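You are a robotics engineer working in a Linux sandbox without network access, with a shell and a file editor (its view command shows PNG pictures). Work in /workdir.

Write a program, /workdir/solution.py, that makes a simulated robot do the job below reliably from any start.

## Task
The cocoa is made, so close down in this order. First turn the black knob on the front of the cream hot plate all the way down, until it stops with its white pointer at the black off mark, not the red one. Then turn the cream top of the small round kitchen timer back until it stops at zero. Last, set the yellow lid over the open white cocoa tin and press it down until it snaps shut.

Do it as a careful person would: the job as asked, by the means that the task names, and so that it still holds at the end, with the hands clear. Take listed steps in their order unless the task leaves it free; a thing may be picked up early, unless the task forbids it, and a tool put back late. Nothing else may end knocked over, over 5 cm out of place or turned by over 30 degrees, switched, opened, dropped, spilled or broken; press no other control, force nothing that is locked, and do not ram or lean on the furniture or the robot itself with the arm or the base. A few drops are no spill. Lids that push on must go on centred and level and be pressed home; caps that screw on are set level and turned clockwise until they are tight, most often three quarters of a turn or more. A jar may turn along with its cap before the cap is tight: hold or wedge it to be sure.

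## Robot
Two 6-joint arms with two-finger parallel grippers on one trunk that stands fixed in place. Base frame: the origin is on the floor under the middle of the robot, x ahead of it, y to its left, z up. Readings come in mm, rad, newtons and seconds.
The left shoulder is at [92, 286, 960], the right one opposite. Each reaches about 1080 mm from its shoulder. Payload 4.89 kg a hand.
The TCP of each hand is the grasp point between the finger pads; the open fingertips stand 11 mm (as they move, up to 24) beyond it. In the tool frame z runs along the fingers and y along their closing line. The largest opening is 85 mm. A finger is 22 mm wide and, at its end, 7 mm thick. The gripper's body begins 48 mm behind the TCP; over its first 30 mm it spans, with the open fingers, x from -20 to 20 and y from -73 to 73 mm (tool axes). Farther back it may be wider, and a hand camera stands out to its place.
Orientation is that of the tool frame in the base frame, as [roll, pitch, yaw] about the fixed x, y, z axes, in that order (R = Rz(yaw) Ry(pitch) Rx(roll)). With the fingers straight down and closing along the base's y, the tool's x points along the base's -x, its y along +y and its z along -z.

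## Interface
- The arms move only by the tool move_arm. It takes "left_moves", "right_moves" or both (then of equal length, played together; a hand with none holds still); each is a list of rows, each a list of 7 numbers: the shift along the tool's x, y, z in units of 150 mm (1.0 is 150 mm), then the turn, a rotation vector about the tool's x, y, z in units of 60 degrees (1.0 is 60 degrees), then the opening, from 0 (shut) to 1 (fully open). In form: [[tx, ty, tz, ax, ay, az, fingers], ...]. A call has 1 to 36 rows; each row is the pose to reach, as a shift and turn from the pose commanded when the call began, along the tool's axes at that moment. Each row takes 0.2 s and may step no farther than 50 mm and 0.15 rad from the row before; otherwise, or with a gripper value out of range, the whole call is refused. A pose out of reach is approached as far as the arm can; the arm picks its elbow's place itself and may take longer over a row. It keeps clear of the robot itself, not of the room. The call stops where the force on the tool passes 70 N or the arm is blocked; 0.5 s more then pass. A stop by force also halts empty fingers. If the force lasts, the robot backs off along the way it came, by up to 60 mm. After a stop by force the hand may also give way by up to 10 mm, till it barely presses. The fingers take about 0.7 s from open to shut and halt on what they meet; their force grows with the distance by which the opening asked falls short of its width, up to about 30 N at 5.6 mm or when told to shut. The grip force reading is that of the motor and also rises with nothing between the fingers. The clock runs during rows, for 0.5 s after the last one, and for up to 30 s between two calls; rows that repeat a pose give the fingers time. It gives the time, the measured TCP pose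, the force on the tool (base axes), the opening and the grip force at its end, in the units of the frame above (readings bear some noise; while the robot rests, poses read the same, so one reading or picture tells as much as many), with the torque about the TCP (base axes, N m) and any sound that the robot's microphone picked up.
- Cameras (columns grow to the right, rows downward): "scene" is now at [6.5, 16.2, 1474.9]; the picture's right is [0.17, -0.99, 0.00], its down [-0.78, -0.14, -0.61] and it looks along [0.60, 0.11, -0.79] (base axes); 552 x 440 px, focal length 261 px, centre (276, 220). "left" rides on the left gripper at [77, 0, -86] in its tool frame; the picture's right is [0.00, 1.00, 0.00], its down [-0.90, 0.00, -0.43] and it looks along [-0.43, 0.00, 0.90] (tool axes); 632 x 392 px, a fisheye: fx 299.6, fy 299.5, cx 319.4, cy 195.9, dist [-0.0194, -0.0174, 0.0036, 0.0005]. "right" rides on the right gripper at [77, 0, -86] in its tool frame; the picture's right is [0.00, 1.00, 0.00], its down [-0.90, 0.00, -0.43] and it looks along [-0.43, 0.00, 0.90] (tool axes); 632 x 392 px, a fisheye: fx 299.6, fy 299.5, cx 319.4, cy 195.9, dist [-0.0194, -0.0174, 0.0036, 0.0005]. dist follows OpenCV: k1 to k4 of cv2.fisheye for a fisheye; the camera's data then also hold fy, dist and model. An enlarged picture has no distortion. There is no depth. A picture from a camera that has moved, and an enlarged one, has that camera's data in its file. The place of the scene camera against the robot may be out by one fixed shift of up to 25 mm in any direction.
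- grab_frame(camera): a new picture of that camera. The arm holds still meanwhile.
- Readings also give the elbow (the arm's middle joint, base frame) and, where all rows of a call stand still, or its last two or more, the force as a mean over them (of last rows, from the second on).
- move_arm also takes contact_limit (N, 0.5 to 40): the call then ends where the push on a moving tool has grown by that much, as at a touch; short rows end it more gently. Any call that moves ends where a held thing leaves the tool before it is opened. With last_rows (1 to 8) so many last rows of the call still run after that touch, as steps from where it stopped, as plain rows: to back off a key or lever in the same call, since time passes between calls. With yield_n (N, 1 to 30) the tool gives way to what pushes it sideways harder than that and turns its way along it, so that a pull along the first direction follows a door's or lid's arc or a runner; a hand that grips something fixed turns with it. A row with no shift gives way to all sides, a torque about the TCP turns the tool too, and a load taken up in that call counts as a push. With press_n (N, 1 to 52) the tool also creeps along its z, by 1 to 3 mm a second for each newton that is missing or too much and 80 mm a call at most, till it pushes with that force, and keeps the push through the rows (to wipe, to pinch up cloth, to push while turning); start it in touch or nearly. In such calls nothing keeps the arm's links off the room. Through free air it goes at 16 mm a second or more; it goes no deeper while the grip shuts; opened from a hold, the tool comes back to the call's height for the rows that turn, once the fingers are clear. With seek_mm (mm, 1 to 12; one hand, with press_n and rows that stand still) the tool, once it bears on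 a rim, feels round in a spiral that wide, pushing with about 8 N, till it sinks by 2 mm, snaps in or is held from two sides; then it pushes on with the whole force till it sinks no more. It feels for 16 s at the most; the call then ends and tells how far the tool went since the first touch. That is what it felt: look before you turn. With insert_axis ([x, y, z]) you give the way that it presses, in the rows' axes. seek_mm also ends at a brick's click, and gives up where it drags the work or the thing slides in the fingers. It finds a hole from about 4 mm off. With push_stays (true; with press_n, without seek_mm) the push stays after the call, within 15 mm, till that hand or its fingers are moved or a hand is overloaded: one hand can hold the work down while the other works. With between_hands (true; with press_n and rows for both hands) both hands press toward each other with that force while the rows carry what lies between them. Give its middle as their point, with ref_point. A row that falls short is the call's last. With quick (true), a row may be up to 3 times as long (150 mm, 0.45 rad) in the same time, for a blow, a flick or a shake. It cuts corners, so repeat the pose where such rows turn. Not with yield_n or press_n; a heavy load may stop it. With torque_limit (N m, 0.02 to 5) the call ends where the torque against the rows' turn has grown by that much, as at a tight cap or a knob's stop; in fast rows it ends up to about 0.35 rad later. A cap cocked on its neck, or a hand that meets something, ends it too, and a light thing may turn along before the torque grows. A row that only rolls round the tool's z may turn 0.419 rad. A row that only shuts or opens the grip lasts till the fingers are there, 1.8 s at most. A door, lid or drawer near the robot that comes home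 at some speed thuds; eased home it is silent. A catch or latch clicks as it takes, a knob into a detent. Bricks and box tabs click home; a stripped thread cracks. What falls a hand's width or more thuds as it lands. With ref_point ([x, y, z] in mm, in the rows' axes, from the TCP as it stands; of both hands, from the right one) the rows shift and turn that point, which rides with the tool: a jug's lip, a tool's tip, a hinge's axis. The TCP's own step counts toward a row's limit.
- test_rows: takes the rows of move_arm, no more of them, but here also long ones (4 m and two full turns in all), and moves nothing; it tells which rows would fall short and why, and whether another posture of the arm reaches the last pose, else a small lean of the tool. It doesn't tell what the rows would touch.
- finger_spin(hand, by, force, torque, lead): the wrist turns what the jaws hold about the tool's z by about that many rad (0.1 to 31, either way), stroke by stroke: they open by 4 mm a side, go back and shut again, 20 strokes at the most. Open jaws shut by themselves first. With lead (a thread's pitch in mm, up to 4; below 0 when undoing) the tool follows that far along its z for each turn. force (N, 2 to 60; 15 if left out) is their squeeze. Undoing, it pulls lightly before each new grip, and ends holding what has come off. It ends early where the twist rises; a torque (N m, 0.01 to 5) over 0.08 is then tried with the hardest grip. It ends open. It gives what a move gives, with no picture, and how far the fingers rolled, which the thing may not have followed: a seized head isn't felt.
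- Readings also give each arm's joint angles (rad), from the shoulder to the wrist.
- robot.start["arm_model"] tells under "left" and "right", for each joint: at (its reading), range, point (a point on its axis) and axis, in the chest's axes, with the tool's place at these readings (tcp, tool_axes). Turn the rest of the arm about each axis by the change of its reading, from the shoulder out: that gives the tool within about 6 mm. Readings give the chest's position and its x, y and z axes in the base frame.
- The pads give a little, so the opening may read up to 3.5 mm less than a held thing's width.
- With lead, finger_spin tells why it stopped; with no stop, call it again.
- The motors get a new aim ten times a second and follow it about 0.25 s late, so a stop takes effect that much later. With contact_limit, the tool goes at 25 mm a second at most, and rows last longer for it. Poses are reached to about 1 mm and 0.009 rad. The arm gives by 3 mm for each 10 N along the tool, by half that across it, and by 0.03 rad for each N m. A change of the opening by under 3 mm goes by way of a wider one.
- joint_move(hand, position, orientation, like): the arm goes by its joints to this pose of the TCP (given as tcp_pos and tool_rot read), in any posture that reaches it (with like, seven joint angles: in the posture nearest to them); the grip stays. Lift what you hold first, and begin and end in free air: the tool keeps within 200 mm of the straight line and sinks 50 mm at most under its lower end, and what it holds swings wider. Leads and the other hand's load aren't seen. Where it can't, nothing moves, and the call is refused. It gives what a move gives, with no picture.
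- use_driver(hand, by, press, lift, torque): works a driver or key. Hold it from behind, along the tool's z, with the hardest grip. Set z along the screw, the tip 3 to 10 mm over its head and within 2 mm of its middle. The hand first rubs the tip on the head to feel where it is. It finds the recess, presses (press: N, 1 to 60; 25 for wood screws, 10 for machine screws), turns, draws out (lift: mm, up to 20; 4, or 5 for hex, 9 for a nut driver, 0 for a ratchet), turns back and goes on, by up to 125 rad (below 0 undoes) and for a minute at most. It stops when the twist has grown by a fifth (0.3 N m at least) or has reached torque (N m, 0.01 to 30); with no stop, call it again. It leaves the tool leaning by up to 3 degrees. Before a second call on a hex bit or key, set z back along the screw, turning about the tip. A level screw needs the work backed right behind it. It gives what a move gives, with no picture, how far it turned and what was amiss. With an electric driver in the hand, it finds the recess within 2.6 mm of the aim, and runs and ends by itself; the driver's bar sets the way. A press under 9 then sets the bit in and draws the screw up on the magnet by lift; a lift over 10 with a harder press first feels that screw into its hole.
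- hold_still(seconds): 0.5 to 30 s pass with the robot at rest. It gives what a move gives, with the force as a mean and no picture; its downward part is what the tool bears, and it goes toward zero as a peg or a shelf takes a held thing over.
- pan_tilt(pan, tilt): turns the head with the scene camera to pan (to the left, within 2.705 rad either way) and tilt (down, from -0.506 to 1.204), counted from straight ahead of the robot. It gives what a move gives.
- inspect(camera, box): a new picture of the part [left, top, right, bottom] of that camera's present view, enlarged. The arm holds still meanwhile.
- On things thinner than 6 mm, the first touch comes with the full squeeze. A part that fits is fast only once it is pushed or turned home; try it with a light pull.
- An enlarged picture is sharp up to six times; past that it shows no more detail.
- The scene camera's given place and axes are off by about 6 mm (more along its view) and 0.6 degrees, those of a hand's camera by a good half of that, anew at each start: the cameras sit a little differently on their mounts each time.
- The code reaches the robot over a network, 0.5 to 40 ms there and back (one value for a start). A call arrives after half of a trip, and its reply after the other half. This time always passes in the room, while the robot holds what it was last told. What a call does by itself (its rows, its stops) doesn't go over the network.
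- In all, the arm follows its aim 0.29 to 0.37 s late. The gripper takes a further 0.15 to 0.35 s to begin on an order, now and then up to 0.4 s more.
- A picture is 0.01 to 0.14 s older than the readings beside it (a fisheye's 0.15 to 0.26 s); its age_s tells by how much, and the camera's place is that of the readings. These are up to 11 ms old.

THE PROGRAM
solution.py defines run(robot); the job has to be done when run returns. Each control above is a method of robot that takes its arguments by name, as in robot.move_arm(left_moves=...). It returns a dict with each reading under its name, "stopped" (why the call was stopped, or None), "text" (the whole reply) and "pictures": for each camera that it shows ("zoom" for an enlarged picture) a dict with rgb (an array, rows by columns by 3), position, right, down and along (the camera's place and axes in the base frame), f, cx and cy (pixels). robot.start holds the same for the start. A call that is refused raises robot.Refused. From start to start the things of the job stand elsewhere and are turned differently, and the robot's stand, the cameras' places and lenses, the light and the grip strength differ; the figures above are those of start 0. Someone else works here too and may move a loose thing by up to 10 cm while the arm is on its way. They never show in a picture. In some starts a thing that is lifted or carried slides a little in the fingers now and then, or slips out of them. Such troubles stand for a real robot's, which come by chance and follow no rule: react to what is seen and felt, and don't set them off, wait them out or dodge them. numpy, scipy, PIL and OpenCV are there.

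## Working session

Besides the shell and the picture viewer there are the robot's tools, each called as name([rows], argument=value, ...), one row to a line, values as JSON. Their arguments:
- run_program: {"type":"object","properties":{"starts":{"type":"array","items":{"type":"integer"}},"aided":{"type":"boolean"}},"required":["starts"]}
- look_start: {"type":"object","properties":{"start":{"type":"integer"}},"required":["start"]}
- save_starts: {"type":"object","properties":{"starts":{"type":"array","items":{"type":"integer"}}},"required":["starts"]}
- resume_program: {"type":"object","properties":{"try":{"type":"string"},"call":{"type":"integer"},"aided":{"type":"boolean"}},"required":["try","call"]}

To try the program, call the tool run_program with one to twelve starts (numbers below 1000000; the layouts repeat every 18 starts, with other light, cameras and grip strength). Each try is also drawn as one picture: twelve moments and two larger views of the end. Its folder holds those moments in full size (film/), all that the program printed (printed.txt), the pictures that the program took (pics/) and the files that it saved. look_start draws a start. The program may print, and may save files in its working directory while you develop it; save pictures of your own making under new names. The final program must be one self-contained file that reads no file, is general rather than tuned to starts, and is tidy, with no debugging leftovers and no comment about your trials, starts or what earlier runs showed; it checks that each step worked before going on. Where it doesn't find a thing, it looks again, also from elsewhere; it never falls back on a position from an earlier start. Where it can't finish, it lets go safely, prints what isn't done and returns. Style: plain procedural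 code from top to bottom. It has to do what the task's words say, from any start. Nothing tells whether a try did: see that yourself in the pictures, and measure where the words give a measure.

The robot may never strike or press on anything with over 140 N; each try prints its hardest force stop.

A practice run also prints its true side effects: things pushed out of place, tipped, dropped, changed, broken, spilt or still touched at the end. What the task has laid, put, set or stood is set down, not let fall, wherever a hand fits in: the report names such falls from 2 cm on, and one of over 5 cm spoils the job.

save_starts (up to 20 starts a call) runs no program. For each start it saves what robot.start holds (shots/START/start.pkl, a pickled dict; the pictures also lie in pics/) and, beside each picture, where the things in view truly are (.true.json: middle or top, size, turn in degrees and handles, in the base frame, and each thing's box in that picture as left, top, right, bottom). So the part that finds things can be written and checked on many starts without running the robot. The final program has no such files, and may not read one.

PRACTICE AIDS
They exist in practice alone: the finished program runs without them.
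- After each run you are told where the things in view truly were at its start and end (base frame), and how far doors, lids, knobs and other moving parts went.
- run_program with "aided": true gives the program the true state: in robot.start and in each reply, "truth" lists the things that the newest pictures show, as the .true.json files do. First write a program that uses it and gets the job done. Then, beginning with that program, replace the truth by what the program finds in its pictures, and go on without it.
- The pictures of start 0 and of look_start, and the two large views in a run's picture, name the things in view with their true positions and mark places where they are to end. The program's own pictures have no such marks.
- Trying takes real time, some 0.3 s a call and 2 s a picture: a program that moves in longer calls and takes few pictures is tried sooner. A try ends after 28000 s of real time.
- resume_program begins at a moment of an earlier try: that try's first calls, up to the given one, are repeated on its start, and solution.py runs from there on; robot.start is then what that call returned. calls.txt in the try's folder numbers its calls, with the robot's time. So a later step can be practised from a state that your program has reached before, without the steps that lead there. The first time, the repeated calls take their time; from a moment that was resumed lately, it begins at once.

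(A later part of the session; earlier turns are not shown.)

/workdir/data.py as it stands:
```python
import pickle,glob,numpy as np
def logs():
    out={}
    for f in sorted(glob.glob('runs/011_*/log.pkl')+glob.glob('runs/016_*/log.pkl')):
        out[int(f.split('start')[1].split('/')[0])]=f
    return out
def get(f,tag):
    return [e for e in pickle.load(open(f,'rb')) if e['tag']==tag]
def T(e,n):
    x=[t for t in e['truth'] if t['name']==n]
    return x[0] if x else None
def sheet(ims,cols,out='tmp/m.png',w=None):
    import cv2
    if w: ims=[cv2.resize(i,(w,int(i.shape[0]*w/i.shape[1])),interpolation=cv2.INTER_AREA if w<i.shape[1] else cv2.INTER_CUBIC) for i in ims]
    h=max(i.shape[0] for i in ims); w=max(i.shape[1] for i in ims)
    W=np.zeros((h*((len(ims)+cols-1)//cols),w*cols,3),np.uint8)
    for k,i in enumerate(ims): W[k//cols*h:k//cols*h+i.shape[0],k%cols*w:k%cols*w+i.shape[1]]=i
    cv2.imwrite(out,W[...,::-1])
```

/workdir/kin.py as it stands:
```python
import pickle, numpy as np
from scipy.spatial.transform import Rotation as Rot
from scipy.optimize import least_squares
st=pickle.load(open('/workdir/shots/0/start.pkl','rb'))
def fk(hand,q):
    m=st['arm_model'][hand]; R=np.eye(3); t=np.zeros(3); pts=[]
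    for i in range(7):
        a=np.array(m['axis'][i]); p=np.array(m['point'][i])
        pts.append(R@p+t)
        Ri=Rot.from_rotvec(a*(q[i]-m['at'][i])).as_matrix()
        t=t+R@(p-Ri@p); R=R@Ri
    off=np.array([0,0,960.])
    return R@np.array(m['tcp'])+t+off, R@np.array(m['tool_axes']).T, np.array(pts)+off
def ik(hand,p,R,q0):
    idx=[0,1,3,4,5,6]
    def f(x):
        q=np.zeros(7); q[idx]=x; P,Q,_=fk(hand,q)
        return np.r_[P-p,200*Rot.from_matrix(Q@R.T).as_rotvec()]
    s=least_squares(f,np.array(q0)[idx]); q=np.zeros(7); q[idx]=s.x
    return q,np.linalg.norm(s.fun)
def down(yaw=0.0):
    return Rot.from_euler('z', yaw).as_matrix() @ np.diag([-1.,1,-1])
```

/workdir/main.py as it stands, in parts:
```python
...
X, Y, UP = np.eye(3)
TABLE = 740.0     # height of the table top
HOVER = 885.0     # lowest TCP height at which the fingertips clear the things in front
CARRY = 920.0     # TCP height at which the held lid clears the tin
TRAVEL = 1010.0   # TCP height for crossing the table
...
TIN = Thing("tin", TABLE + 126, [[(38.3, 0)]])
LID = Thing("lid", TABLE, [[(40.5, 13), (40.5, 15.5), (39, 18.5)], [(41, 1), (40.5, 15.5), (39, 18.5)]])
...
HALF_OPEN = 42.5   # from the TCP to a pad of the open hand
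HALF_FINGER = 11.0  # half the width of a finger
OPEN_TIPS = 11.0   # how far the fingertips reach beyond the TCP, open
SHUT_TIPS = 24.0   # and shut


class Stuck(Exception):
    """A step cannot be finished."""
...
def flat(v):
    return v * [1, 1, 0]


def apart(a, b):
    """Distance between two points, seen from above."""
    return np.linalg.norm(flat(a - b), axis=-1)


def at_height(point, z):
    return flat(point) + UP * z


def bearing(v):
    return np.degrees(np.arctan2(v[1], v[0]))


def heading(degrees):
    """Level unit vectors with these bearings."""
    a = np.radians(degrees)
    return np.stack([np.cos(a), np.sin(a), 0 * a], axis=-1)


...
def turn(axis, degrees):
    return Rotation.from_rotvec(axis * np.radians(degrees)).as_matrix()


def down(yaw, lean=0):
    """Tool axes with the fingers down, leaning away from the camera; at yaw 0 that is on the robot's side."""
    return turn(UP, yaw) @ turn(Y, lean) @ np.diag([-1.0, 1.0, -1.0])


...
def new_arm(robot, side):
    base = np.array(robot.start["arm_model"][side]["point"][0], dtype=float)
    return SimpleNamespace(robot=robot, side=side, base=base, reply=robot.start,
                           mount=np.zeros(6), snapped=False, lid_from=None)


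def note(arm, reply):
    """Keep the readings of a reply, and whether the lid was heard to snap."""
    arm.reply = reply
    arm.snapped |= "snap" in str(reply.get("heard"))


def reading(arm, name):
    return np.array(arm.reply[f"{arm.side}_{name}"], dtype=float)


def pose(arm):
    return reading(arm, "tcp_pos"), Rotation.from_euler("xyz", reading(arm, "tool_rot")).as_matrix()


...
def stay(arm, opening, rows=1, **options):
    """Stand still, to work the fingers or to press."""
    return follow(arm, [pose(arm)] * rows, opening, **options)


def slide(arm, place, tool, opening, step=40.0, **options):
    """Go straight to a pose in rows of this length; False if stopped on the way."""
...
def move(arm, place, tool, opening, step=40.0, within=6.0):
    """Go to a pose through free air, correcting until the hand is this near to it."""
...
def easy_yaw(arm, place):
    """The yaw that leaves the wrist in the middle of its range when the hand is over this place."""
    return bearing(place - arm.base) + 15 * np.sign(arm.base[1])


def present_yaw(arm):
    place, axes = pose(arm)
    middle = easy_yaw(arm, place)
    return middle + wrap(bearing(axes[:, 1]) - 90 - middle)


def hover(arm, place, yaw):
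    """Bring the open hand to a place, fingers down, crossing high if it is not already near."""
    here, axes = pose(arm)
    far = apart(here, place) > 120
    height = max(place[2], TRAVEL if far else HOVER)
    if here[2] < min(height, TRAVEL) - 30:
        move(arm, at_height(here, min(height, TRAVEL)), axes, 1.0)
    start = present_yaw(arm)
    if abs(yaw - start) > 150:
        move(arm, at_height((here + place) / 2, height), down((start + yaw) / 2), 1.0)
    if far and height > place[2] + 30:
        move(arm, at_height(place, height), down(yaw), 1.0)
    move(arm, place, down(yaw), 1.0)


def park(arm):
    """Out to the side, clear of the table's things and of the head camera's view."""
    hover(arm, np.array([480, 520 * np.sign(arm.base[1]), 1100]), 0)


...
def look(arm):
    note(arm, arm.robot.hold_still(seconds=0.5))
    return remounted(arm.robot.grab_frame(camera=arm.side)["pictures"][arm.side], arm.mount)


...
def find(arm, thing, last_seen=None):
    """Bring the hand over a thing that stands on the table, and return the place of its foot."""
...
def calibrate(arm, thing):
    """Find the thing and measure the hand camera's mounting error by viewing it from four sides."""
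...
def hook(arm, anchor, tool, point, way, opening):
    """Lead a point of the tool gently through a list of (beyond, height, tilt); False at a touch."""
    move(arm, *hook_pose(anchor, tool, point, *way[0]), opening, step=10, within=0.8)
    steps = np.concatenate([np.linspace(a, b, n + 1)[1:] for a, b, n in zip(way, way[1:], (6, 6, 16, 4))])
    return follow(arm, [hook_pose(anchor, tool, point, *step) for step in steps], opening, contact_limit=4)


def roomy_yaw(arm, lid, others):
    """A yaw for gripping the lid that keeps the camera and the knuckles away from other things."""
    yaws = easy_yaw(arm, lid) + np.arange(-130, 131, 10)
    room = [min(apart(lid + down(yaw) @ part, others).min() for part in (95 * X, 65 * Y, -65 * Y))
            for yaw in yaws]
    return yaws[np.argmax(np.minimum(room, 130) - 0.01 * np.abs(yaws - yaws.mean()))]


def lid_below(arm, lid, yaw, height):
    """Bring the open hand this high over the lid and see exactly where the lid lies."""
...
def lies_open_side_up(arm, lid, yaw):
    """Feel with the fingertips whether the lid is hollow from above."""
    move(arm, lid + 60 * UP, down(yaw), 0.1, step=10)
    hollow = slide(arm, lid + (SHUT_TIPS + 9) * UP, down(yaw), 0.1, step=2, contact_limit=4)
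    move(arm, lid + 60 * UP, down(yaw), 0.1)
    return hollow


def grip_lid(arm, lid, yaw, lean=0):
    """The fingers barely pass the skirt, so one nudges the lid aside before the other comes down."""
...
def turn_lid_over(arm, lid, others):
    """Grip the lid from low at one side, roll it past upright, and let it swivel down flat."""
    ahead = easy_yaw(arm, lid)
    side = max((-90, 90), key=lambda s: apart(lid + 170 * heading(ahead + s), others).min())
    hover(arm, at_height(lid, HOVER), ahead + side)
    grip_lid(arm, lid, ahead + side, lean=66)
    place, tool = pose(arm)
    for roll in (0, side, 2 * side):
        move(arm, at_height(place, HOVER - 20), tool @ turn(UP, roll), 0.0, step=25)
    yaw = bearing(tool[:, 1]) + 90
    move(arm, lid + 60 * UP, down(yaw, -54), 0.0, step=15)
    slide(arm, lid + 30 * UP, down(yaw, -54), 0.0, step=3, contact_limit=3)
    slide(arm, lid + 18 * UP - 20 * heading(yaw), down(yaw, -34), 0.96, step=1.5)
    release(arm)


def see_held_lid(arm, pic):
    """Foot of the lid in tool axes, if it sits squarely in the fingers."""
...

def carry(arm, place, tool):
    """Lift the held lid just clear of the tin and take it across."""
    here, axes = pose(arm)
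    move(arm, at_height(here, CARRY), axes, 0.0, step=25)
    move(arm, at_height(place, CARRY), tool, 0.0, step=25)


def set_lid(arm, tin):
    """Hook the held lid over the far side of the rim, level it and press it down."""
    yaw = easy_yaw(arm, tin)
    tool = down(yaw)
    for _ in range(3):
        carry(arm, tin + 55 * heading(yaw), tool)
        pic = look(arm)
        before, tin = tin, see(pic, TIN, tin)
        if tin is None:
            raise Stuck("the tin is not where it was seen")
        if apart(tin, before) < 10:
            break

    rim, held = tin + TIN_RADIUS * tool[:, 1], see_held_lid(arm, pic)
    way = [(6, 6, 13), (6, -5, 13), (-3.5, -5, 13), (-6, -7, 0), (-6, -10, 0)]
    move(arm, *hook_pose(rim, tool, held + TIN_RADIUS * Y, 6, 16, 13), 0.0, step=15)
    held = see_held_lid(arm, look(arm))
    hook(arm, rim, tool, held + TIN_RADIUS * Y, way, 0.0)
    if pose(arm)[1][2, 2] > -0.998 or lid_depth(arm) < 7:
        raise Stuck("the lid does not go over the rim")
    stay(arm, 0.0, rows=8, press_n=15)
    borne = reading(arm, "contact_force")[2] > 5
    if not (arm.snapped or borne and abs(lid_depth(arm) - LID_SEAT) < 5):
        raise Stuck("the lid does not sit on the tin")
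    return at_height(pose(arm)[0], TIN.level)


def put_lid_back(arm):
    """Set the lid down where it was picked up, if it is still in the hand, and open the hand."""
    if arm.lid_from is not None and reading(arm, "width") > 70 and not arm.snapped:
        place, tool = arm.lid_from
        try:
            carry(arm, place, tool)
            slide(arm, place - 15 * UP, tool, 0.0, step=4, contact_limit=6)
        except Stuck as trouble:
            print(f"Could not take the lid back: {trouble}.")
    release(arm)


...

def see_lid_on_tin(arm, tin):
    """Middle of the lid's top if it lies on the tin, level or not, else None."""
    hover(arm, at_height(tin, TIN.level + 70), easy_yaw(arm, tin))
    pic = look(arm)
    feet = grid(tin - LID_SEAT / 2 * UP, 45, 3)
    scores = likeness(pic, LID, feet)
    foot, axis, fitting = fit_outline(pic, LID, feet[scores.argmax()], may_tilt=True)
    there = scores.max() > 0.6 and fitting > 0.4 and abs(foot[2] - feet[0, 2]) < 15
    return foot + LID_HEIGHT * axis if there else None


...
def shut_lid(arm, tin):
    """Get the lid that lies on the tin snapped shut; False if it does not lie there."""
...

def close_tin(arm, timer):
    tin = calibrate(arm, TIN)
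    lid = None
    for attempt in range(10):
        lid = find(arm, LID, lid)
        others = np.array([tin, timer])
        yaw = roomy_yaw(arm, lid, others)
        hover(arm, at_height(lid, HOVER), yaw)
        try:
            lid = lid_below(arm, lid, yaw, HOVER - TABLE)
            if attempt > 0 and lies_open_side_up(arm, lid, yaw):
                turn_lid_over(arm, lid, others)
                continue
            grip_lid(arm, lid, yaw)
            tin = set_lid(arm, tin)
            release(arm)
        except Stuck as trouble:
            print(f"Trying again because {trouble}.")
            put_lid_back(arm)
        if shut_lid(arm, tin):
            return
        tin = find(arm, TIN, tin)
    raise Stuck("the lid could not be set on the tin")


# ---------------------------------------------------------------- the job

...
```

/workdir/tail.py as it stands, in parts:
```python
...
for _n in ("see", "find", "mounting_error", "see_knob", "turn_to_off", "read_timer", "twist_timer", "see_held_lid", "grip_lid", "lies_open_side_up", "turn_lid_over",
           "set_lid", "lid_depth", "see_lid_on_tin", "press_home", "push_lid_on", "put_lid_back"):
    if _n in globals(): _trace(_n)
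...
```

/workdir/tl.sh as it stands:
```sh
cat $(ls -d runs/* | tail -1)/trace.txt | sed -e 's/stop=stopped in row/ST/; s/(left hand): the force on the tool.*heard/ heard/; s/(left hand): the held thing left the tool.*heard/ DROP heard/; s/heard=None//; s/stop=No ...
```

View /workdir/tmp/m.png

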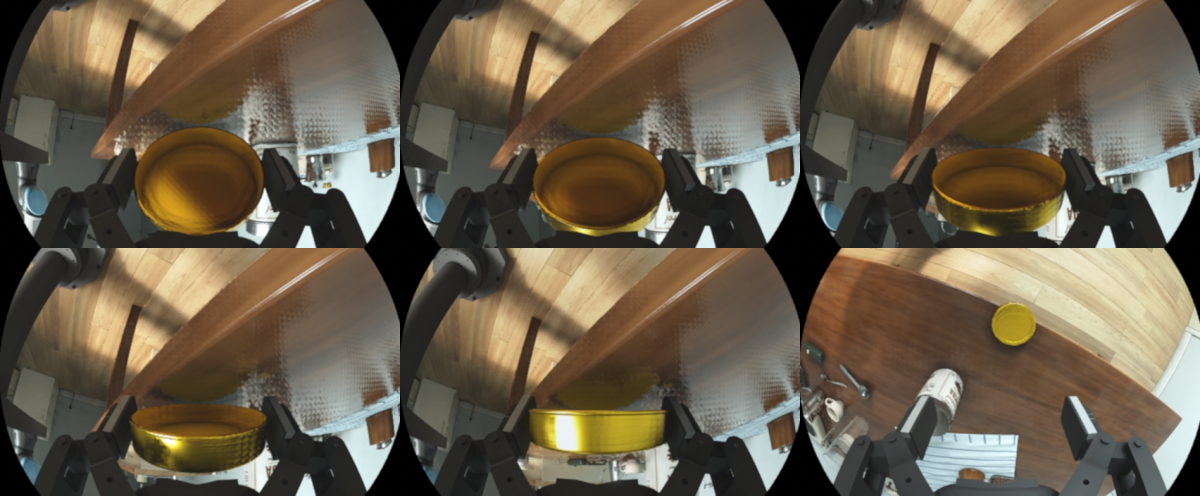

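```bash
cd /workdir && sed -i 's/down(yaw, -34), 0.96, step=1.5/down(yaw, -34), 0.95, step=1.5/' main.py && cat > tmp/flip.py <<'E'

def run(robot):
    robot.start.setdefault("arm_model", {"left": {"point": [[60, 420, 0]]}})
    arm = new_arm(robot, "left")
    arm.mount = np.array([2.26173787698472, 3.6319443554578044, -0.06414982360692605, -0.0036533307955483726, 0.0015753679241803376, 0.0005316842321377437])
    others = np.array([[623.6, 431.6, 866.], [533, -129, 740]])
    lid = np.array([560, 20, 740.])
    arm.lid_from = lid + 15 * UP, down(-20)
    put_lid_back(arm)
    lid = find(arm, LID, lid)
    for k in range(N):
        try:
            turn_lid_over(arm, lid, others)
        except Stuck as e:
            print(e); put_lid_back(arm)
        lid = find(arm, LID, lid)
        yaw = roomy_yaw(arm, lid, others)
        hover(arm, at_height(lid, HOVER), yaw)
        print(lid, lies_open_side_up(arm, lid, yaw))
E
(cat main.py tail.py tmp/flip.py; echo "N=6") > solution.py
```

```text
(no output)
```

resume_program(try="028_start62", call=194)

```text
start 62: the program ran to its end; ended at 649 s after 165 calls; force stops 0; side effects: none; picture: runs/040_start62/film.png
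truly, at the start (base frame, mm): dial middle [533.0, -128.0, 788.0], turned to 89.3 degrees (shut 0.0, open 355.0); cocoa tin middle [624.0, 431.0, 803.0], turned -142.0 degrees; kitchen timer middle [533.0, -128.0, 757.0], turned 114.0 degrees; frother whisk middle [725.0, -180.0, 753.0], turned to -0.0 degrees (shut 0.0, open 360.0); frother switch middle [725.0, -60.0, 769.0], slid to 0.0 (shut 0.0, open 8.0); lid middle [570.0, 20.0, 749.0], turned -90.0 degrees; battery milk frother middle [725.0, -49.0, 753.0], turned -90.0 degrees; steel measuring spoon middle [737.0, 167.0, 743.0], turned 75.0 degrees
truly, at the end (base frame, mm): dial middle [533.0, -129.0, 788.0], turned to 0.0 degrees (shut 0.0, open 355.0); cocoa tin middle [655.0, 428.0, 803.0], turned -125.0 degrees; lid middle [599.0, 123.0, 749.0], turned -49.0 degrees; steel measuring spoon middle [737.0, 167.0, 743.0], turned 75.0 degrees; battery milk frother middle [725.0, -49.0, 753.0], turned -90.0 degrees; teaspoon middle [795.0, 60.0, 747.0], turned -80.0 degrees; frother switch middle [725.0, -60.0, 769.0], slid to 0.0 (shut 0.0, open 8.0); kitchen timer middle [533.0, -129.0, 757.0], turned 119.0 degrees; espresso cup middle [880.0, 80.0, 768.0], turned -120.0 degrees; tall tumbler middle [910.0, 190.0, 798.0], turned -90.0 degrees; frother whisk middle [725.0, -180.0, 753.0], turned to -0.0 degrees (shut 0.0, open 360.0); steel milk jug middle [910.0, -50.0, 795.0], turned -130.0 degrees
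truly, parts that move: dial turns from 0 (shut) to 355 (open) degrees: 89.3 at the start, 0 to 89.3 on the way, 0 at the end; frother whisk turns from 0 (shut) to 360 (open) degrees: -0 at the start, -0 to -0 on the way, -0 at the end; frother switch slides from 0 (shut) to 8 (open) mm: 0 at the start, 0 to 0 on the way, 0 at the end; moka pot lid turns from 0 (shut) to 112 (open) degrees: -0 at the start, -0 to -0 on the way, -0 at the end
[567.8  37.  740. ] True
[574.3  54.7 740. ] False
[582.3  73.2 740. ] True
[587.8  88.2 740. ] False
[594.9 106.7 740. ] True
[599.3 123.6 740. ] False
```

```bash
cd /workdir && bash tl.sh | grep "n=32\|open=0.00\|DROP\|heard" | cut -c1-140
```

```text
 299 n=30 open=0.00 {'cl': 6} -> tcp [559.8 19.7 802.2] miss [-1.7 -0.4 2.5] F [0.3 0.5 0.1] M [ 1. -1. 2.] w 84.3 g 22.0 
 302 n=15 open=0.00 {'cl': 6} -> tcp [561. 18.2 760.1] miss [ 1. -1.8 20.1] F [ 0.8 -0.6 0.3] M [ 0. -1. -3.] w 84.3 g 21.0 ST 13 
 328 n=32 open=1.00 {'cl': 4} -> tcp [561.4 18.3 758.9] miss [-0.7 -0.8 0.4] F [0.1 0.2 0.1] M [ 1. -1. -1.] w 85.3 g 0.1 
 342 n=11 open=0.00 {'cl': 3} -> tcp [561.2 19.1 774.3] miss [ 0.5 -0.2 4.3] F [ 0.2 -1. -0.5] M [1. 1. 1.] w 84.5 g 21.3 ST 11 
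 384 n=32 open=1.00 {'cl': 4} -> tcp [569.9 36.9 760.6] miss [ 0.8 -1. 2.1] F [-0.6 0.3 0. ] M [ 0. 0. -3.] w 85.1 g 0.1 
 399 n=11 open=0.00 {'cl': 3} -> tcp [567.2 36.8 776. ] miss [-0.6 -0.2 6. ] F [ 0.2 -0.5 -0.3] M [ 0. -1. -2.] w 84.1 g 22.2 ST 11 
 440 n=32 open=1.00 {'cl': 4} -> tcp [576.3 55.9 760.9] miss [0.5 1.1 2.4] F [ 0. 0. -0.5] M [-1. 2. 4.] w 84.8 g 0.1 
 455 n=10 open=0.00 {'cl': 3} -> tcp [573.9 56.3 775.2] miss [-0.4 1.6 5.2] F [0.3 0.7 0.6] M [ 0. 0. -3.] w 83.9 g 21.2 ST 10 
 496 n=32 open=1.00 {'cl': 4} -> tcp [584.2 73.8 760.6] miss [ 0.5 -0. 2.1] F [-0.3 -0.1 0.9] M [2. 1. 1.] w 85.1 g 0.0 
 511 n=10 open=0.00 {'cl': 3} -> tcp [580.2 72.2 777. ] miss [-2.1 -1. 7. ] F [ 0. -0.6 0.2] M [ 3. -4. -1.] w 84.2 g 21.8 ST 10 
 554 n=32 open=1.00 {'cl': 4} -> tcp [589.7 88.4 760.3] miss [0.4 0.3 1.8] F [-0.1 -0.3 -0.3] M [ 2. -2. -1.] w 85.5 g 0.0 
 568 n=11 open=0.00 {'cl': 3} -> tcp [587.1 88.3 774.8] miss [-0.7 0.1 4.8] F [ 0.5 0.6 -0.1] M [ 1. -4. 2.] w 83.9 g 21.0 ST 11 
 612 n=32 open=1.00 {'cl': 4} -> tcp [597. 107.7 758.2] miss [ 0.7 0.1 -0.3] F [-0.4 -0.5 -0.2] M [-1. -3. 2.] w 85.3 g 0.0 
 626 n=10 open=0.00 {'cl': 3} -> tcp [593.8 105.7 778.5] miss [-1.1 -1. 8.5] F [-0.5 0.6 -0.2] M [1. 1. 0.] w 84.5 g 21.3 ST 10 
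```

```bash
cd /workdir && ls runs | tail -3 && sed -n '/^def lid_below/,/^def see_held_lid/p' main.py && python - <<'E'
from main import *
import kin
np.set_printoptions(precision=2,suppress=True,linewidth=200)
base=np.array([60,420,0.]); tin=np.array([624,431,866.])
print("how near the wrist came to the tin in the test")
for lid in ([560,20,740.],[574,55,740.],[588,88,740.],[595,107,740.]):
    lid=np.array(lid); ahead=bearing(lid-base)+15
    q=np.array([-0.23,0.209,0,1.557,1.765,1.571,-0.23])
    for p,R in [(lid+145*UP,down(ahead)),(lid+145*UP,down(ahead+90)),(lid+40*UP,down(ahead+90,33)),(lid+18*UP,down(ahead+90,66))]:
        q,e=kin.ik('left',p,R,q)
    pts=kin.fk('left',q)[2]; w=lid+18*UP-242*R[:,2]
    print(lid[:2],'wrist',w.round(),round(float(apart(w,tin))),'w1',pts[5].round(),round(float(apart(pts[5],tin))),'forearm end',pts[4].round(),round(float(apart(pts[4],tin))))
print("other lanes")
for lid in ([452,488,740.],[570,20,740.]):
  lid=np.array(lid); ahead=bearing(lid-base)+15
  for side in (-135,-120,-105,-75,-60,-45,45,60,75,105,120):
    q=np.array([-0.23,0.209,0,1.557,1.765,1.571,-0.23]); tool=down(ahead+side,66)
    seq=[(lid+145*UP,down(ahead)),(lid+145*UP,down(ahead+side)),(lid+40*UP,down(ahead+side,33)),(lid+18*UP,tool),(lid+125*UP,tool@turn(UP,90*np.sign(side))),(lid+125*UP,tool@turn(UP,180)),(lid+40*UP,down(bearing(tool[:,1])+90,-54))]
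    out=[]
    for p,R in seq:
        q,e=kin.ik('left',p,R,q); pts=kin.fk('left',q)[2]; out.append((q.copy(),e,pts[4][2]-740))
    print(lid[:2],side,' | '.join(f"{out[k][0][4:]} e{out[k][1]:.0f} h{out[k][2]:.0f}" for k in (3,5,6)))
E
```

```text
038_start62
039_start62
040_start62
def lid_below(arm, lid, yaw, height):
    """Bring the open hand this high over the lid and see exactly where the lid lies."""
    move(arm, lid + height * UP, down(yaw), 1.0, step=25)
    seen = see(look(arm), LID, lid, 12)
    if seen is None or apart(seen, lid) > 10:
        raise Stuck("the lid is not where it was seen")
    return seen


def lies_open_side_up(arm, lid, yaw):
    """Feel with the fingertips whether the lid is hollow from above."""
    move(arm, lid + 60 * UP, down(yaw), 0.1, step=10)
    hollow = slide(arm, lid + (SHUT_TIPS + 9) * UP, down(yaw), 0.1, step=2, contact_limit=4)
    move(arm, lid + 60 * UP, down(yaw), 0.1)
    return hollow


def grip_lid(arm, lid, yaw, lean=0):
    """The fingers barely pass the skirt, so one nudges the lid aside before the other comes down."""
    for twist in (0, 11, 5.5, 17, -5.5, -11):
        lid = lid_below(arm, lid, yaw + twist, 45)
        tool = down(yaw + twist, lean)
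        tip = HALF_OPEN * Y - tool[2] * (np.abs(tool[2]) @ [HALF_FINGER, 0, OPEN_TIPS])
        way = [(3.5, 25, 9), (3.5, 8, 9), (-2, 8, 9), (-2, 8, 0), (-2, 4, 0)]
        if hook(arm, lid + HALF_OPEN * tool[:, 1], tool, tip, way, 1.0):
            stay(arm, 0.0)
            arm.lid_from = pose(arm)
            return
    raise Stuck("the fingers do not get round the lid")


def turn_lid_over(arm, lid, others):
    """Grip the lid from low at one side, roll it past upright, and let it swivel down flat."""
    ahead = easy_yaw(arm, lid)
    side = max((-90, 90), key=lambda s: apart(lid + 170 * heading(ahead + s), others).min())
    hover(arm, at_height(lid, HOVER), ahead + side)
    grip_lid(arm, lid, ahead + side, lean=66)
    place, tool = pose(arm)
    for roll in (0, side, 2 * side):
        move(arm, at_height(place, HOVER - 20), tool @ turn(UP, roll), 0.0, step=25)
    yaw = bearing(tool[:, 1]) + 90
    move(arm, lid + 60 * UP, down(yaw, -54), 0.0, step=15)
    slide(arm, lid + 30 * UP, down(yaw, -54), 0.0, step=3, contact_limit=3)
    slide(arm, lid + 18 * UP - 20 * heading(yaw), down(yaw, -34), 0.95, step=1.5)
    release(arm)


def see_held_lid(arm, pic):
how near the wrist came to the tin in the test
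[560.  20.] wrist [649. 222. 856.] 210 w1 [566. 231. 913.] 208 forearm end [580. 358. 913.] 86
[574.  55.] wrist [651. 262. 856.] 171 w1 [569. 265. 914.] 174 forearm end [574. 392. 914.] 63
[588.  88.] wrist [653. 299. 856.] 135 w1 [572. 297. 914.] 143 forearm end [569. 424. 914.] 56
[595. 107.] wrist [653. 320. 856.] 115 w1 [572. 315. 915.] 127 forearm end [565. 442. 915.] 60
other lanes
[452. 488.] -135 [ 4.13  2.61 -2.28] e0 h57 | [3.84 2.61 0.86] e0 h164 | [3.83 2.41 0.94] e0 h134
[452. 488.] -120 [ 3.34  2.72 -1.67] e0 h107 | [3.02 2.72 1.47] e0 h214 | [3.25 2.51 1.39] e0 h167
[452. 488.] -105 [ 2.53  2.68 -1.09] e0 h158 | [2.22 2.68 2.05] e0 h265 | [2.68 2.5  1.82] e0 h202
[452. 488.] -75 [ 1.72  2.4  -0.51] e0 h196 | [1.48 2.4  2.64] e0 h303 | [1.95 2.31 2.43] e0 h243
[452. 488.] -60 [ 1.53  2.24 -0.36] e0 h202 | [1.31 2.24 2.78] e0 h309 | [1.75 2.17 2.62] e0 h252
[452. 488.] -45 [ 1.41  2.08 -0.25] e0 h205 | [1.2  2.08 2.89] e0 h312 | [1.61 2.04 2.77] e0 h258
[452. 488.] 45 [1.48 1.17 0.19] e0 h206 | [ 1.25  1.17 -2.95] e0 h313 | [ 1.65  1.2  -2.86] e0 h260
[452. 488.] 60 [1.6  1.03 0.27] e0 h204 | [ 1.34  1.03 -2.87] e0 h311 | [ 1.77  1.07 -2.74] e0 h257
[452. 488.] 75 [1.76 0.89 0.37] e0 h202 | [ 1.47  0.89 -2.77] e0 h308 | [ 1.93  0.95 -2.59] e0 h251
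[452. 488.] 105 [2.3  0.61 0.68] e0 h187 | [ 1.87  0.61 -2.46] e0 h294 | [ 2.48  0.73 -2.18] e0 h229
[452. 488.] 120 [2.86 0.5  0.97] e0 h168 | [ 2.25  0.5  -2.17] e0 h275 | [ 2.98  0.65 -1.87] e0 h206
[570.  20.] -135 [ 3.6   2.56 -2.4 ] e0 h49 | [3.43 2.56 0.74] e0 h156 | [3.3  2.38 0.87] e0 h130
[570.  20.] -120 [ 3.01  2.7  -1.88] e0 h88 | [2.84 2.7  1.26] e0 h195 | [2.85 2.49 1.29] e0 h159
[570.  20.] -105 [ 2.24  2.7  -1.26] e0 h145 | [2.06 2.7  1.89] e0 h252 | [2.34 2.51 1.73] e0 h195
[570.  20.] -75 [ 1.25  2.43 -0.54] e0 h195 | [1.09 2.43 2.6 ] e0 h302 | [1.53 2.32 2.4 ] e0 h242
[570.  20.] -60 [ 0.98  2.25 -0.37] e0 h202 | [0.82 2.25 2.77] e0 h309 | [1.27 2.18 2.62] e0 h252
[570.  20.] -45 [ 0.77  2.07 -0.25] e0 h205 | [0.61 2.07 2.9 ] e0 h312 | [1.09 2.02 2.78] e0 h258
[570.  20.] 45 [1.03 1.   0.29] e0 h204 | [ 0.87  1.   -2.85] e0 h311 | [ 1.28  1.06 -2.72] e0 h256
[570.  20.] 60 [1.25 0.83 0.42] e0 h200 | [ 1.08  0.83 -2.72] e0 h307 | [ 1.5   0.91 -2.54] e0 h249
[570.  20.] 75 [1.55 0.66 0.61] e0 h191 | [ 1.36  0.66 -2.53] e0 h298 | [ 1.79  0.78 -2.31] e0 h237
[570.  20.] 105 [2.67 0.42 1.43] e0 h129 | [ 2.45  0.42 -1.71] e0 h236 | [ 2.67  0.63 -1.59] e0 h184
[570.  20.] 120 [3.44 0.47 2.06] e0 h73 | [ 3.23  0.47 -1.08] e0 h180 | [ 3.18  0.67 -1.14] e0 h149
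```

```bash
cd /workdir && python - <<'E'
s=open('main.py').read()
a='''    ahead = easy_yaw(arm, lid)
    side = max((-90, 90), key=lambda s: apart(lid + 170 * heading(ahead + s), others).min())
    hover(arm, at_height(lid, HOVER), ahead + side)
    grip_lid(arm, lid, ahead + side, lean=66)
    place, tool = pose(arm)
    for roll in (0, side, 2 * side):
        move(arm, at_height(place, HOVER - 20), tool @ turn(UP, roll), 0.0, step=25)
'''
b='''    ahead = easy_yaw(arm, lid)

    def room(side):
        wrist = lid + 220 * heading(ahead + side)
        forearm = wrist + 150 * heading(bearing(wrist - arm.base) + 130)
        return min(150, *(apart(part, others).min() for part in ((lid + wrist) / 2, wrist, forearm)))

    side = max((90, -90, 75, -75, 60, -60, 45, -45), key=room)
    hover(arm, at_height(lid, HOVER), ahead + side)
    grip_lid(arm, lid, ahead + side, lean=66)
    place, tool = pose(arm)
    for roll in np.sign(side) * np.array([0, 90, 180]):
        move(arm, at_height(place, HOVER - 20), tool @ turn(UP, roll), 0.0, step=25)
'''
assert a in s
open('main.py','w').write(s.replace(a,b))
E
(cat main.py tail.py tmp/flip.py; echo "N=6") > solution.py
```

```text
(no output)
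```

resume_program(try="028_start62", call=194)

```text
start 62: the program crashed; ended at 350 s after 38 calls; force stops 0; side effects: cocoa tin/cap is still touched; picture: runs/041_start62/film.png
truly, at the start (base frame, mm): dial middle [533.0, -128.0, 788.0], turned to 89.3 degrees (shut 0.0, open 355.0); cocoa tin middle [624.0, 431.0, 803.0], turned -142.0 degrees; kitchen timer middle [533.0, -128.0, 757.0], turned 114.0 degrees; frother whisk middle [725.0, -180.0, 753.0], turned to -0.0 degrees (shut 0.0, open 360.0); frother switch middle [725.0, -60.0, 769.0], slid to 0.0 (shut 0.0, open 8.0); lid middle [570.0, 20.0, 749.0], turned -90.0 degrees; battery milk frother middle [725.0, -49.0, 753.0], turned -90.0 degrees; steel measuring spoon middle [737.0, 167.0, 743.0], turned 75.0 degrees
truly, at the end (base frame, mm): dial middle [533.0, -129.0, 788.0], turned to 0.0 degrees (shut 0.0, open 355.0); cocoa tin middle [624.0, 431.0, 803.0], turned -142.0 degrees; lid middle [656.0, 150.0, 1144.0], turned -88.0 degrees; steel measuring spoon middle [737.0, 167.0, 743.0], turned 75.0 degrees; frother switch middle [725.0, -60.0, 769.0], slid to 0.0 (shut 0.0, open 8.0)
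truly, parts that move: dial turns from 0 (shut) to 355 (open) degrees: 89.3 at the start, 0 to 89.3 on the way, 0 at the end; frother whisk turns from 0 (shut) to 360 (open) degrees: -0 at the start, -0 to -0 on the way, -0 at the end; frother switch slides from 0 (shut) to 8 (open) mm: 0 at the start, 0 to 0 on the way, 0 at the end; moka pot lid turns from 0 (shut) to 112 (open) degrees: -0 at the start, -0 to -0 on the way, -0 at the end; hot plate dial turns from -170 (shut) to 0 (open) degrees: -170 at the start, -170 to -170 on the way, -170 at the end
the lid is not where it was seen
Traceback (most recent call last):
  File "solution.py", line 924, in run
    lid = find(arm, LID, lid)
  File "solution.py", line 891, in g
    r = f(*a, **k)
  File "solution.py", line 422, in find
    raise Stuck(f"the {thing.name} is nowhere to be seen")
<run_path>.Stuck: the lid is nowhere to be seen
```

```bash
cd /workdir && bash tl.sh | grep "grip_lid\|DROP\|heard" | cut -c1-140; cat main.py tail.py > solution.py
```

```text
(no output)
```

```bash
cd /workdir && bash tl.sh | head -24; python - <<'E'
from data import sheet
import glob, cv2
d=sorted(glob.glob('runs/*'))[-1]
fs=sorted(glob.glob(d+'/pics/*left.png'))[-6:]
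print(fs)
sheet([cv2.imread(f)[...,::-1] for f in fs],3,w=400)
E
```

```text
 299 n=30 open=0.00 {'cl': 6} -> tcp [559.8 19.7 802.2] miss [-1.7 -0.4 2.5] F [0.3 0.5 0.1] M [ 1. -1. 2.] w 84.3 g 22.0 
 302 n=15 open=0.00 {'cl': 6} -> tcp [561. 18.2 760.1] miss [ 1. -1.8 20.1] F [ 0.8 -0.6 0.3] M [ 0. -1. -3.] w 84.3 g 21.0 ST 13 
 306 put_lid_back(L) -> None
 310 see(pic,lid,[560. 20. 740.]) -> [560.7 19.3 740. ]
 310 find(L,lid,[560. 20. 740.]) -> [560.7 19.3 740. ]
 315 see(pic,lid,[560.7 19.3 740. ],12) -> [560.5 20. 740. ]
 324 n=32 open=1.00 {'cl': 4} -> tcp [561.1 19.6 764.9] miss [-0.5 1.2 6.4] F [ 0.1 -0.9 0.2] M [0. 0. 2.] w 85.7 g 0.1 ST 24 
 327 see(pic,lid,[560.5 20. 740. ],12) -> None
 330 put_lid_back(L) -> None
 336 see(pic,lid,[560.7 19.3 740. ]) -> None
['runs/041_start62/pics/241_left.png', 'runs/041_start62/pics/245_left.png', 'runs/041_start62/pics/252_left.png', 'runs/041_start62/pics/258_left.png', 'runs/041_start62/pics/267_left.png', 'runs/041_start62/pics/270_left.png']
```

View /workdir/tmp/m.png

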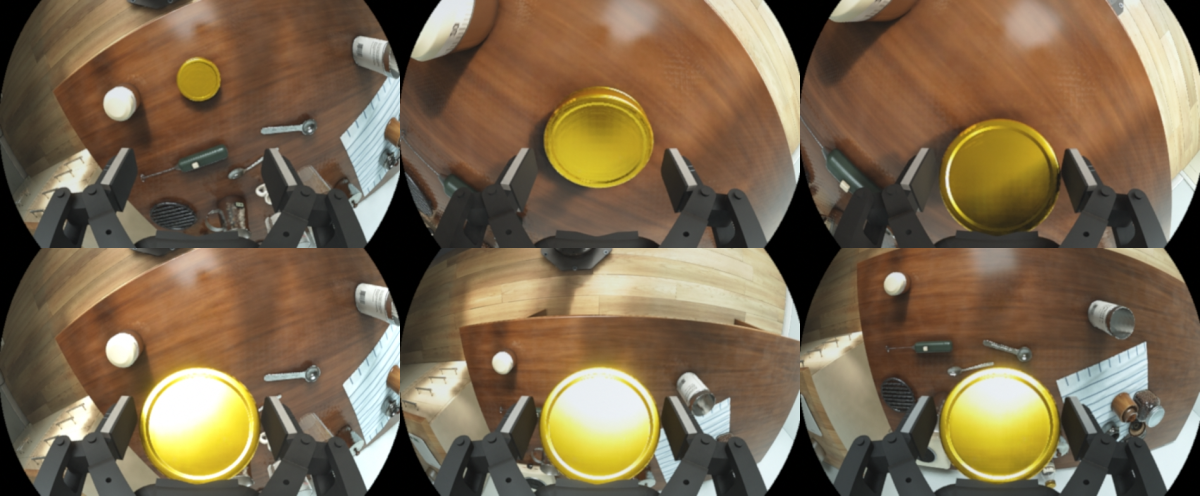

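```bash
cd /workdir && cp main.py tmp/main_v3.py && python - <<'E'
s=open('main.py').read()
def rep(a,b,n=1):
    global s
    assert s.count(a)==n,(a,s.count(a))
    s=s.replace(a,b)
def swap(first,nxt,new):
    global s
    i=s.index(first); j=s.index(nxt)
    s=s[:i]+new+"\n\n"+s[j:]

swap("def hover(","def park(",'''def cross(arm, place, yaw, opening, step=40.0):
    """Go straight to a place, fingers down, turning the way round that the wrist allows."""
    start = present_yaw(arm)
    if abs(yaw - start) > 150:
        move(arm, (pose(arm)[0] + place) / 2, down((start + yaw) / 2), opening, step)
    move(arm, place, down(yaw), opening, step)


def hover(arm, place, yaw):
    """Bring the open hand to a place, fingers down, crossing high if it is not already near."""
    here, axes = pose(arm)
    far = apart(here, place) > 120
    clear = TRAVEL if far else np.clip(place[2], HOVER, TRAVEL)
    if here[2] < clear - 30:
        move(arm, at_height(here, clear), axes, 1.0)
    if place[2] < clear - 30:
        cross(arm, at_height(place, clear), yaw, 1.0)
    cross(arm, place, yaw, 1.0)
''')

swap("def grip_lid(","def see_held_lid(",'''def grip_lid(arm, lid, yaw, lean=0):
    """The fingers barely pass the skirt, so one nudges the lid aside before the other comes down."""
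    arm.lid_from = lid, yaw
    for twist in (0, 11, 5.5, 17, -5.5, -11):
        lid = lid_below(arm, lid, yaw + twist, 45)
        tool = down(yaw + twist, lean)
        tip = HALF_OPEN * Y - tool[2] * (np.abs(tool[2]) @ [HALF_FINGER, 0, OPEN_TIPS])
        way = [(3.5, 25, 9), (3.5, 8, 9), (-2, 8, 9), (-2, 8, 0), (-2, 4, 0)]
        if hook(arm, lid + HALF_OPEN * tool[:, 1], tool, tip, way, 1.0) and holds_lid(arm):
            return
    raise Stuck("the fingers do not get round the lid")


def holds_lid(arm):
    """Shut the hand and feel whether the lid is in it."""
    stay(arm, 0.0)
    return reading(arm, "width") > 70


def lay_flat(arm, lid, yaw):
    """Lower the loosely held lid onto the table, which squares it in the fingers."""
    slide(arm, lid + 15 * UP, down(yaw), LOOSE, step=2, contact_limit=15)


def turn_lid_over(arm, lid, others):
    """Grip the lid from low at one side, roll it past upright, and let it swivel down flat."""
    ahead = easy_yaw(arm, lid)

    def room(side):
        wrist = lid + 220 * heading(ahead + side)
        forearm = wrist + 150 * heading(bearing(wrist - arm.base) + 130)
        return min(150, *(apart(part, others).min() for part in ((lid + wrist) / 2, wrist, forearm)))

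    side = max((90, -90, 75, -75, 60, -60, 45, -45), key=room)
    hover(arm, at_height(lid, HOVER), ahead + side)
    grip_lid(arm, lid, ahead + side, lean=66)
    place, tool = pose(arm)
    for roll in np.sign(side) * np.array([0, 90, 180]):
        move(arm, at_height(place, HOVER - 20), tool @ turn(UP, roll), 0.0, step=25)
    yaw = bearing(tool[:, 1]) + 90
    move(arm, lid + 60 * UP, down(yaw, -54), 0.0, step=15)
    slide(arm, lid + 30 * UP, down(yaw, -54), 0.0, step=3, contact_limit=3)
    lid = lid - 20 * heading(yaw)
    slide(arm, lid + 18 * UP, down(yaw, -34), LOOSE, step=1.5)
    lay_flat(arm, lid, yaw)


def pick_up_lid(arm, lid, others, may_have_fallen):
    yaw = roomy_yaw(arm, lid, others)
    hover(arm, at_height(lid, HOVER), yaw)
    lid = lid_below(arm, lid, yaw, HOVER - TABLE)
    if may_have_fallen and lies_open_side_up(arm, lid, yaw):
        turn_lid_over(arm, lid, others)
    else:
        grip_lid(arm, lid, yaw)
''')

swap("def carry(","def set_lid(",'''def carry(arm, place, yaw):
    """Lift the held lid just clear of the tin and take it across."""
    if not holds_lid(arm):
        raise Stuck("the lid is not in the hand")
    here, axes = pose(arm)
    move(arm, at_height(here, CARRY), axes, 0.0, step=25)
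    cross(arm, at_height(place, CARRY), yaw, 0.0, step=25)
''')
rep("        carry(arm, tin + 55 * heading(yaw), tool)\n","        carry(arm, tin + 55 * heading(yaw), yaw)\n")

swap("def put_lid_back(","def see_lid_on_tin(",'''def take_lid_back(arm):
    """Lay the held lid on the table where it was picked up."""
    lid, yaw = arm.lid_from
    carry(arm, lid, yaw)
    move(arm, lid + 60 * UP, down(yaw), 0.0, step=15)
    lay_flat(arm, lid, yaw)


def release(arm):
    stay(arm, 1.0)
    place, tool = pose(arm)
    slide(arm, place - 30 * tool[:, 2], tool, 1.0, step=5)


def let_go(arm):
    """Open the hand, first taking the lid back if it is in there."""
    try:
        if arm.lid_from is not None and not arm.snapped and holds_lid(arm):
            take_lid_back(arm)
    except Stuck as trouble:
        print(f"Could not take the lid back: {trouble}.")
    release(arm)
''')

swap("def close_tin(","# ---------------------------------------------------------------- the job",'''def close_tin(arm, timer):
    tin = calibrate(arm, TIN)
    lid = None
    for attempt in range(10):
        wedged = attempt > 0 and holds_lid(arm)  # the lid can stick even between the open fingers
        lid = lid if wedged else find(arm, LID, lid)
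        try:
            if wedged:
                take_lid_back(arm)
            else:
                pick_up_lid(arm, lid, np.array([tin, timer]), attempt > 0)
            tin = set_lid(arm, tin)
            release(arm)
        except Stuck as trouble:
            print(f"Trying again because {trouble}.")
            let_go(arm)
        if shut_lid(arm, tin):
            return
        tin = find(arm, TIN, tin)
    raise Stuck("the lid could not be set on the tin")
''')
rep("                put_lid_back(arm)\n","                let_go(arm)\n")
rep("SHUT_TIPS = 24.0   # and shut\n","SHUT_TIPS = 24.0   # and shut\nLOOSE = 0.95       # an opening at which the lid is held but can swivel\n")
open('main.py','w').write(s)
t=open('tail.py').read().replace('"put_lid_back"','"let_go", "take_lid_back", "holds_lid"')
open('tail.py','w').write(t)
E
grep -n "put_lid_back" main.py; awk '$2>322 && $2<331' runs/041_start62/calls.txt
echo "widths while pressing:"; grep -h "press_n': 15" runs/02[345]_*/trace.txt | sed 's/.* w \([0-9.]*\) g.*/\1/' | sort -n | tr '\n' ' '
```

```text
211 323.8 s move_arm
212 326.3 s move_arm
213 327.3 s hold_still
214 327.4 s grab_frame
215 328.3 s move_arm
216 330.2 s move_arm
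widths while pressing:
83.8 83.8 83.8 83.9 84.0 84.0 84.0 84.0 84.1 84.1 84.1 84.1 84.1 84.1 84.2 84.2 84.2 84.4 84.5 84.8 85.1 
```

```bash
cd /workdir && cat > tmp/wedge.py <<'E'

def run(robot):
    robot.start.setdefault("arm_model", {"left": {"point": [[60, 420, 0]]}})
    arm = new_arm(robot, "left")
    arm.mount = np.array([2.26173787698472, 3.6319443554578044, -0.06414982360692605, -0.0036533307955483726, 0.0015753679241803376, 0.0005316842321377437])
    tin = np.array([623.6, 431.6, 866.])
    lid = np.array([560, 20, 740.])
    arm.lid_from = lid, 60
    print("open width", reading(arm, "width"))
    if holds_lid(arm):
        print("shut width", reading(arm, "width"))
        take_lid_back(arm)
        tin = set_lid(arm, tin)
        stay(arm, 1.0)
        print("opened", reading(arm, "width"), arm.snapped)
        for k in range(5):
            slide(arm, pose(arm)[0] + 5 * UP, pose(arm)[1], 1.0, step=5)
            note(arm, robot.hold_still(seconds=1))
            print(pose(arm)[0], reading(arm, "contact_force"), reading(arm, "width"))
        look(arm)
E
cat main.py tail.py tmp/wedge.py > solution.py
```

```text
(no output)
```

resume_program(try="041_start62", call=214)

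```text
start 62: the program ran to its end; ended at 383 s after 36 calls; force stops 0; side effects: none; picture: runs/042_start62/film.png
truly, at the start (base frame, mm): dial middle [533.0, -128.0, 788.0], turned to 89.3 degrees (shut 0.0, open 355.0); cocoa tin middle [624.0, 431.0, 803.0], turned -142.0 degrees; kitchen timer middle [533.0, -128.0, 757.0], turned 114.0 degrees; frother whisk middle [725.0, -180.0, 753.0], turned to -0.0 degrees (shut 0.0, open 360.0); frother switch middle [725.0, -60.0, 769.0], slid to 0.0 (shut 0.0, open 8.0); lid middle [570.0, 20.0, 749.0], turned -90.0 degrees; battery milk frother middle [725.0, -49.0, 753.0], turned -90.0 degrees; steel measuring spoon middle [737.0, 167.0, 743.0], turned 75.0 degrees
truly, at the end (base frame, mm): dial middle [533.0, -129.0, 788.0], turned to 0.0 degrees (shut 0.0, open 355.0); cocoa tin middle [626.0, 425.0, 803.0], turned -141.0 degrees; lid middle [626.0, 425.0, 861.0], turned -74.0 degrees; steel measuring spoon middle [737.0, 167.0, 743.0], turned 75.0 degrees; tall tumbler middle [910.0, 190.0, 798.0], turned -90.0 degrees; coffee funnel basket middle [942.0, 604.0, 800.0], turned -33.0 degrees; wooden grounds cup middle [937.0, 601.0, 778.0], turned -70.0 degrees; striped tea towel middle [984.0, 579.0, 741.0]; coffee bean jar middle [931.0, 708.0, 805.0], turned 8.0 degrees; teaspoon middle [795.0, 60.0, 747.0], turned -80.0 degrees; espresso cup middle [880.0, 80.0, 768.0], turned -120.0 degrees
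truly, parts that move: dial turns from 0 (shut) to 355 (open) degrees: 89.3 at the start, 0 to 89.3 on the way, 0 at the end; frother whisk turns from 0 (shut) to 360 (open) degrees: -0 at the start, -0 to -0 on the way, -0 at the end; frother switch slides from 0 (shut) to 8 (open) mm: 0 at the start, 0 to 0 on the way, 0 at the end; moka pot lid turns from 0 (shut) to 112 (open) degrees: -0 at the start, -0 to -0 on the way, -0 at the end
open width 85.7
shut width 85.7
opened 85.0 False
[608.  418.6 861.9] [ 0.2 -0.5  0. ] 85.0
[606.8 418.1 867. ] [ 0.6  0.  -0.2] 85.0
[606.8 418.4 871.8] [0. 0. 0.] 85.0
[605.8 418.8 877.7] [0.5 0.4 0.2] 85.0
[605.8 418.8 882.5] [ 0.   0.5 -1.4] 85.0
```

```bash
cd /workdir && bash tl.sh
```

```text
 329 holds_lid(L) -> True
 330 holds_lid(L) -> True
 340 n=22 open=0.95 {'cl': 15} -> tcp [559.8 20.5 756.5] miss [-0.2 0.5 1.5] F [-0.4 -1.6 2.7] M [-1. 0. 1.] w 82.3 g 3.9 
 340 take_lid_back(L) -> None
 341 holds_lid(L) -> True
 349 see(pic,tin,[623.6 431.6 866. ]) -> [623.5 431.8 866. ]
 349 held -> [-20.1 1. 16.8]
 352 held -> [-19.1 0.7 16.4]
 362 n=32 open=0.00 {'cl': 4} -> tcp [606.7 418.7 872. ] miss [-0.4 -1.4 -0.4] F [-0.1 0.4 0.5] M [-1. -2. 0.] w 81.9 g 19.9 
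 363 held -> [-19.1 0.9 16.5]
 363 lid_depth(L) -> 10.4
 366 n=8 open=0.00 {'press_n': 15} -> tcp [606.6 418.8 861.2] miss [ -0.1 0.1 -10.9] F [-4.3 -0.5 10.8] M [ 2. -9. 3.] w 81.5 g 17.9 
 367 held -> [-20.9 1.2 9.4]
 367 lid_depth(L) -> 14.3
 367 set_lid(L,[623.6 431.6 866. ]) -> [606.6 418.8 866. ]
```

```bash
cd /workdir && python - <<'E'
s=open('main.py').read()
a='''    return at_height(pose(arm)[0], TIN.level)
'''
assert a in s
s=s.replace(a,'''    return at_height(pose(arm)[0] + tool @ held, TIN.level)
''')
open('main.py','w').write(s)
E
cat > tmp/wedge.py <<'E'

def run(robot):
    robot.start.setdefault("arm_model", {"left": {"point": [[60, 420, 0]]}})
    arm = new_arm(robot, "left")
    arm.mount = np.array([2.26173787698472, 3.6319443554578044, -0.06414982360692605, -0.0036533307955483726, 0.0015753679241803376, 0.0005316842321377437])
    tin = np.array([623.6, 431.6, 866.])
    lid = np.array([560, 20, 740.])
    arm.lid_from = lid, -20
    let_go(arm)
    for yaw in (-20, -14, -8, -2, -26, -11, -17, -5):
        lid = lid_below(arm, lid, yaw, 45)
        tool = down(yaw); tip = np.array([0, HALF_OPEN, OPEN_TIPS])
        way = [(3.5, 25, 9), (3.5, 8, 9), (-2, 8, 9), (-2, 8, 0), (-2, 4, 0)]
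        ok = hook(arm, lid + HALF_OPEN * tool[:, 1], tool, tip, way, 1.0)
        if not ok:
            slide(arm, lid + 15 * UP - 2 * tool[:, 1], tool, 1.0, step=1, contact_limit=20)
        print(yaw, ok, pose(arm)[0], reading(arm, "width"), reading(arm, "contact_force"))
        if pose(arm)[0][2] < 758:
            holds_lid(arm); print("shut", reading(arm, "width"))
            if reading(arm, "width") > 85.35: break
            stay(arm, 1.0)
    else:
        return
    tin = set_lid(arm, tin)
    print("pressed", reading(arm, "width"), arm.snapped)
    stay(arm, 1.0)
    print("opened", reading(arm, "width"), arm.snapped)
    for k in range(5):
        slide(arm, pose(arm)[0] + 5 * UP, pose(arm)[1], 1.0, step=5)
        note(arm, robot.hold_still(seconds=2))
        print(pose(arm)[0], reading(arm, "contact_force"), reading(arm, "width"))
E
cat main.py tail.py tmp/wedge.py > solution.py
```

```text
(no output)
```

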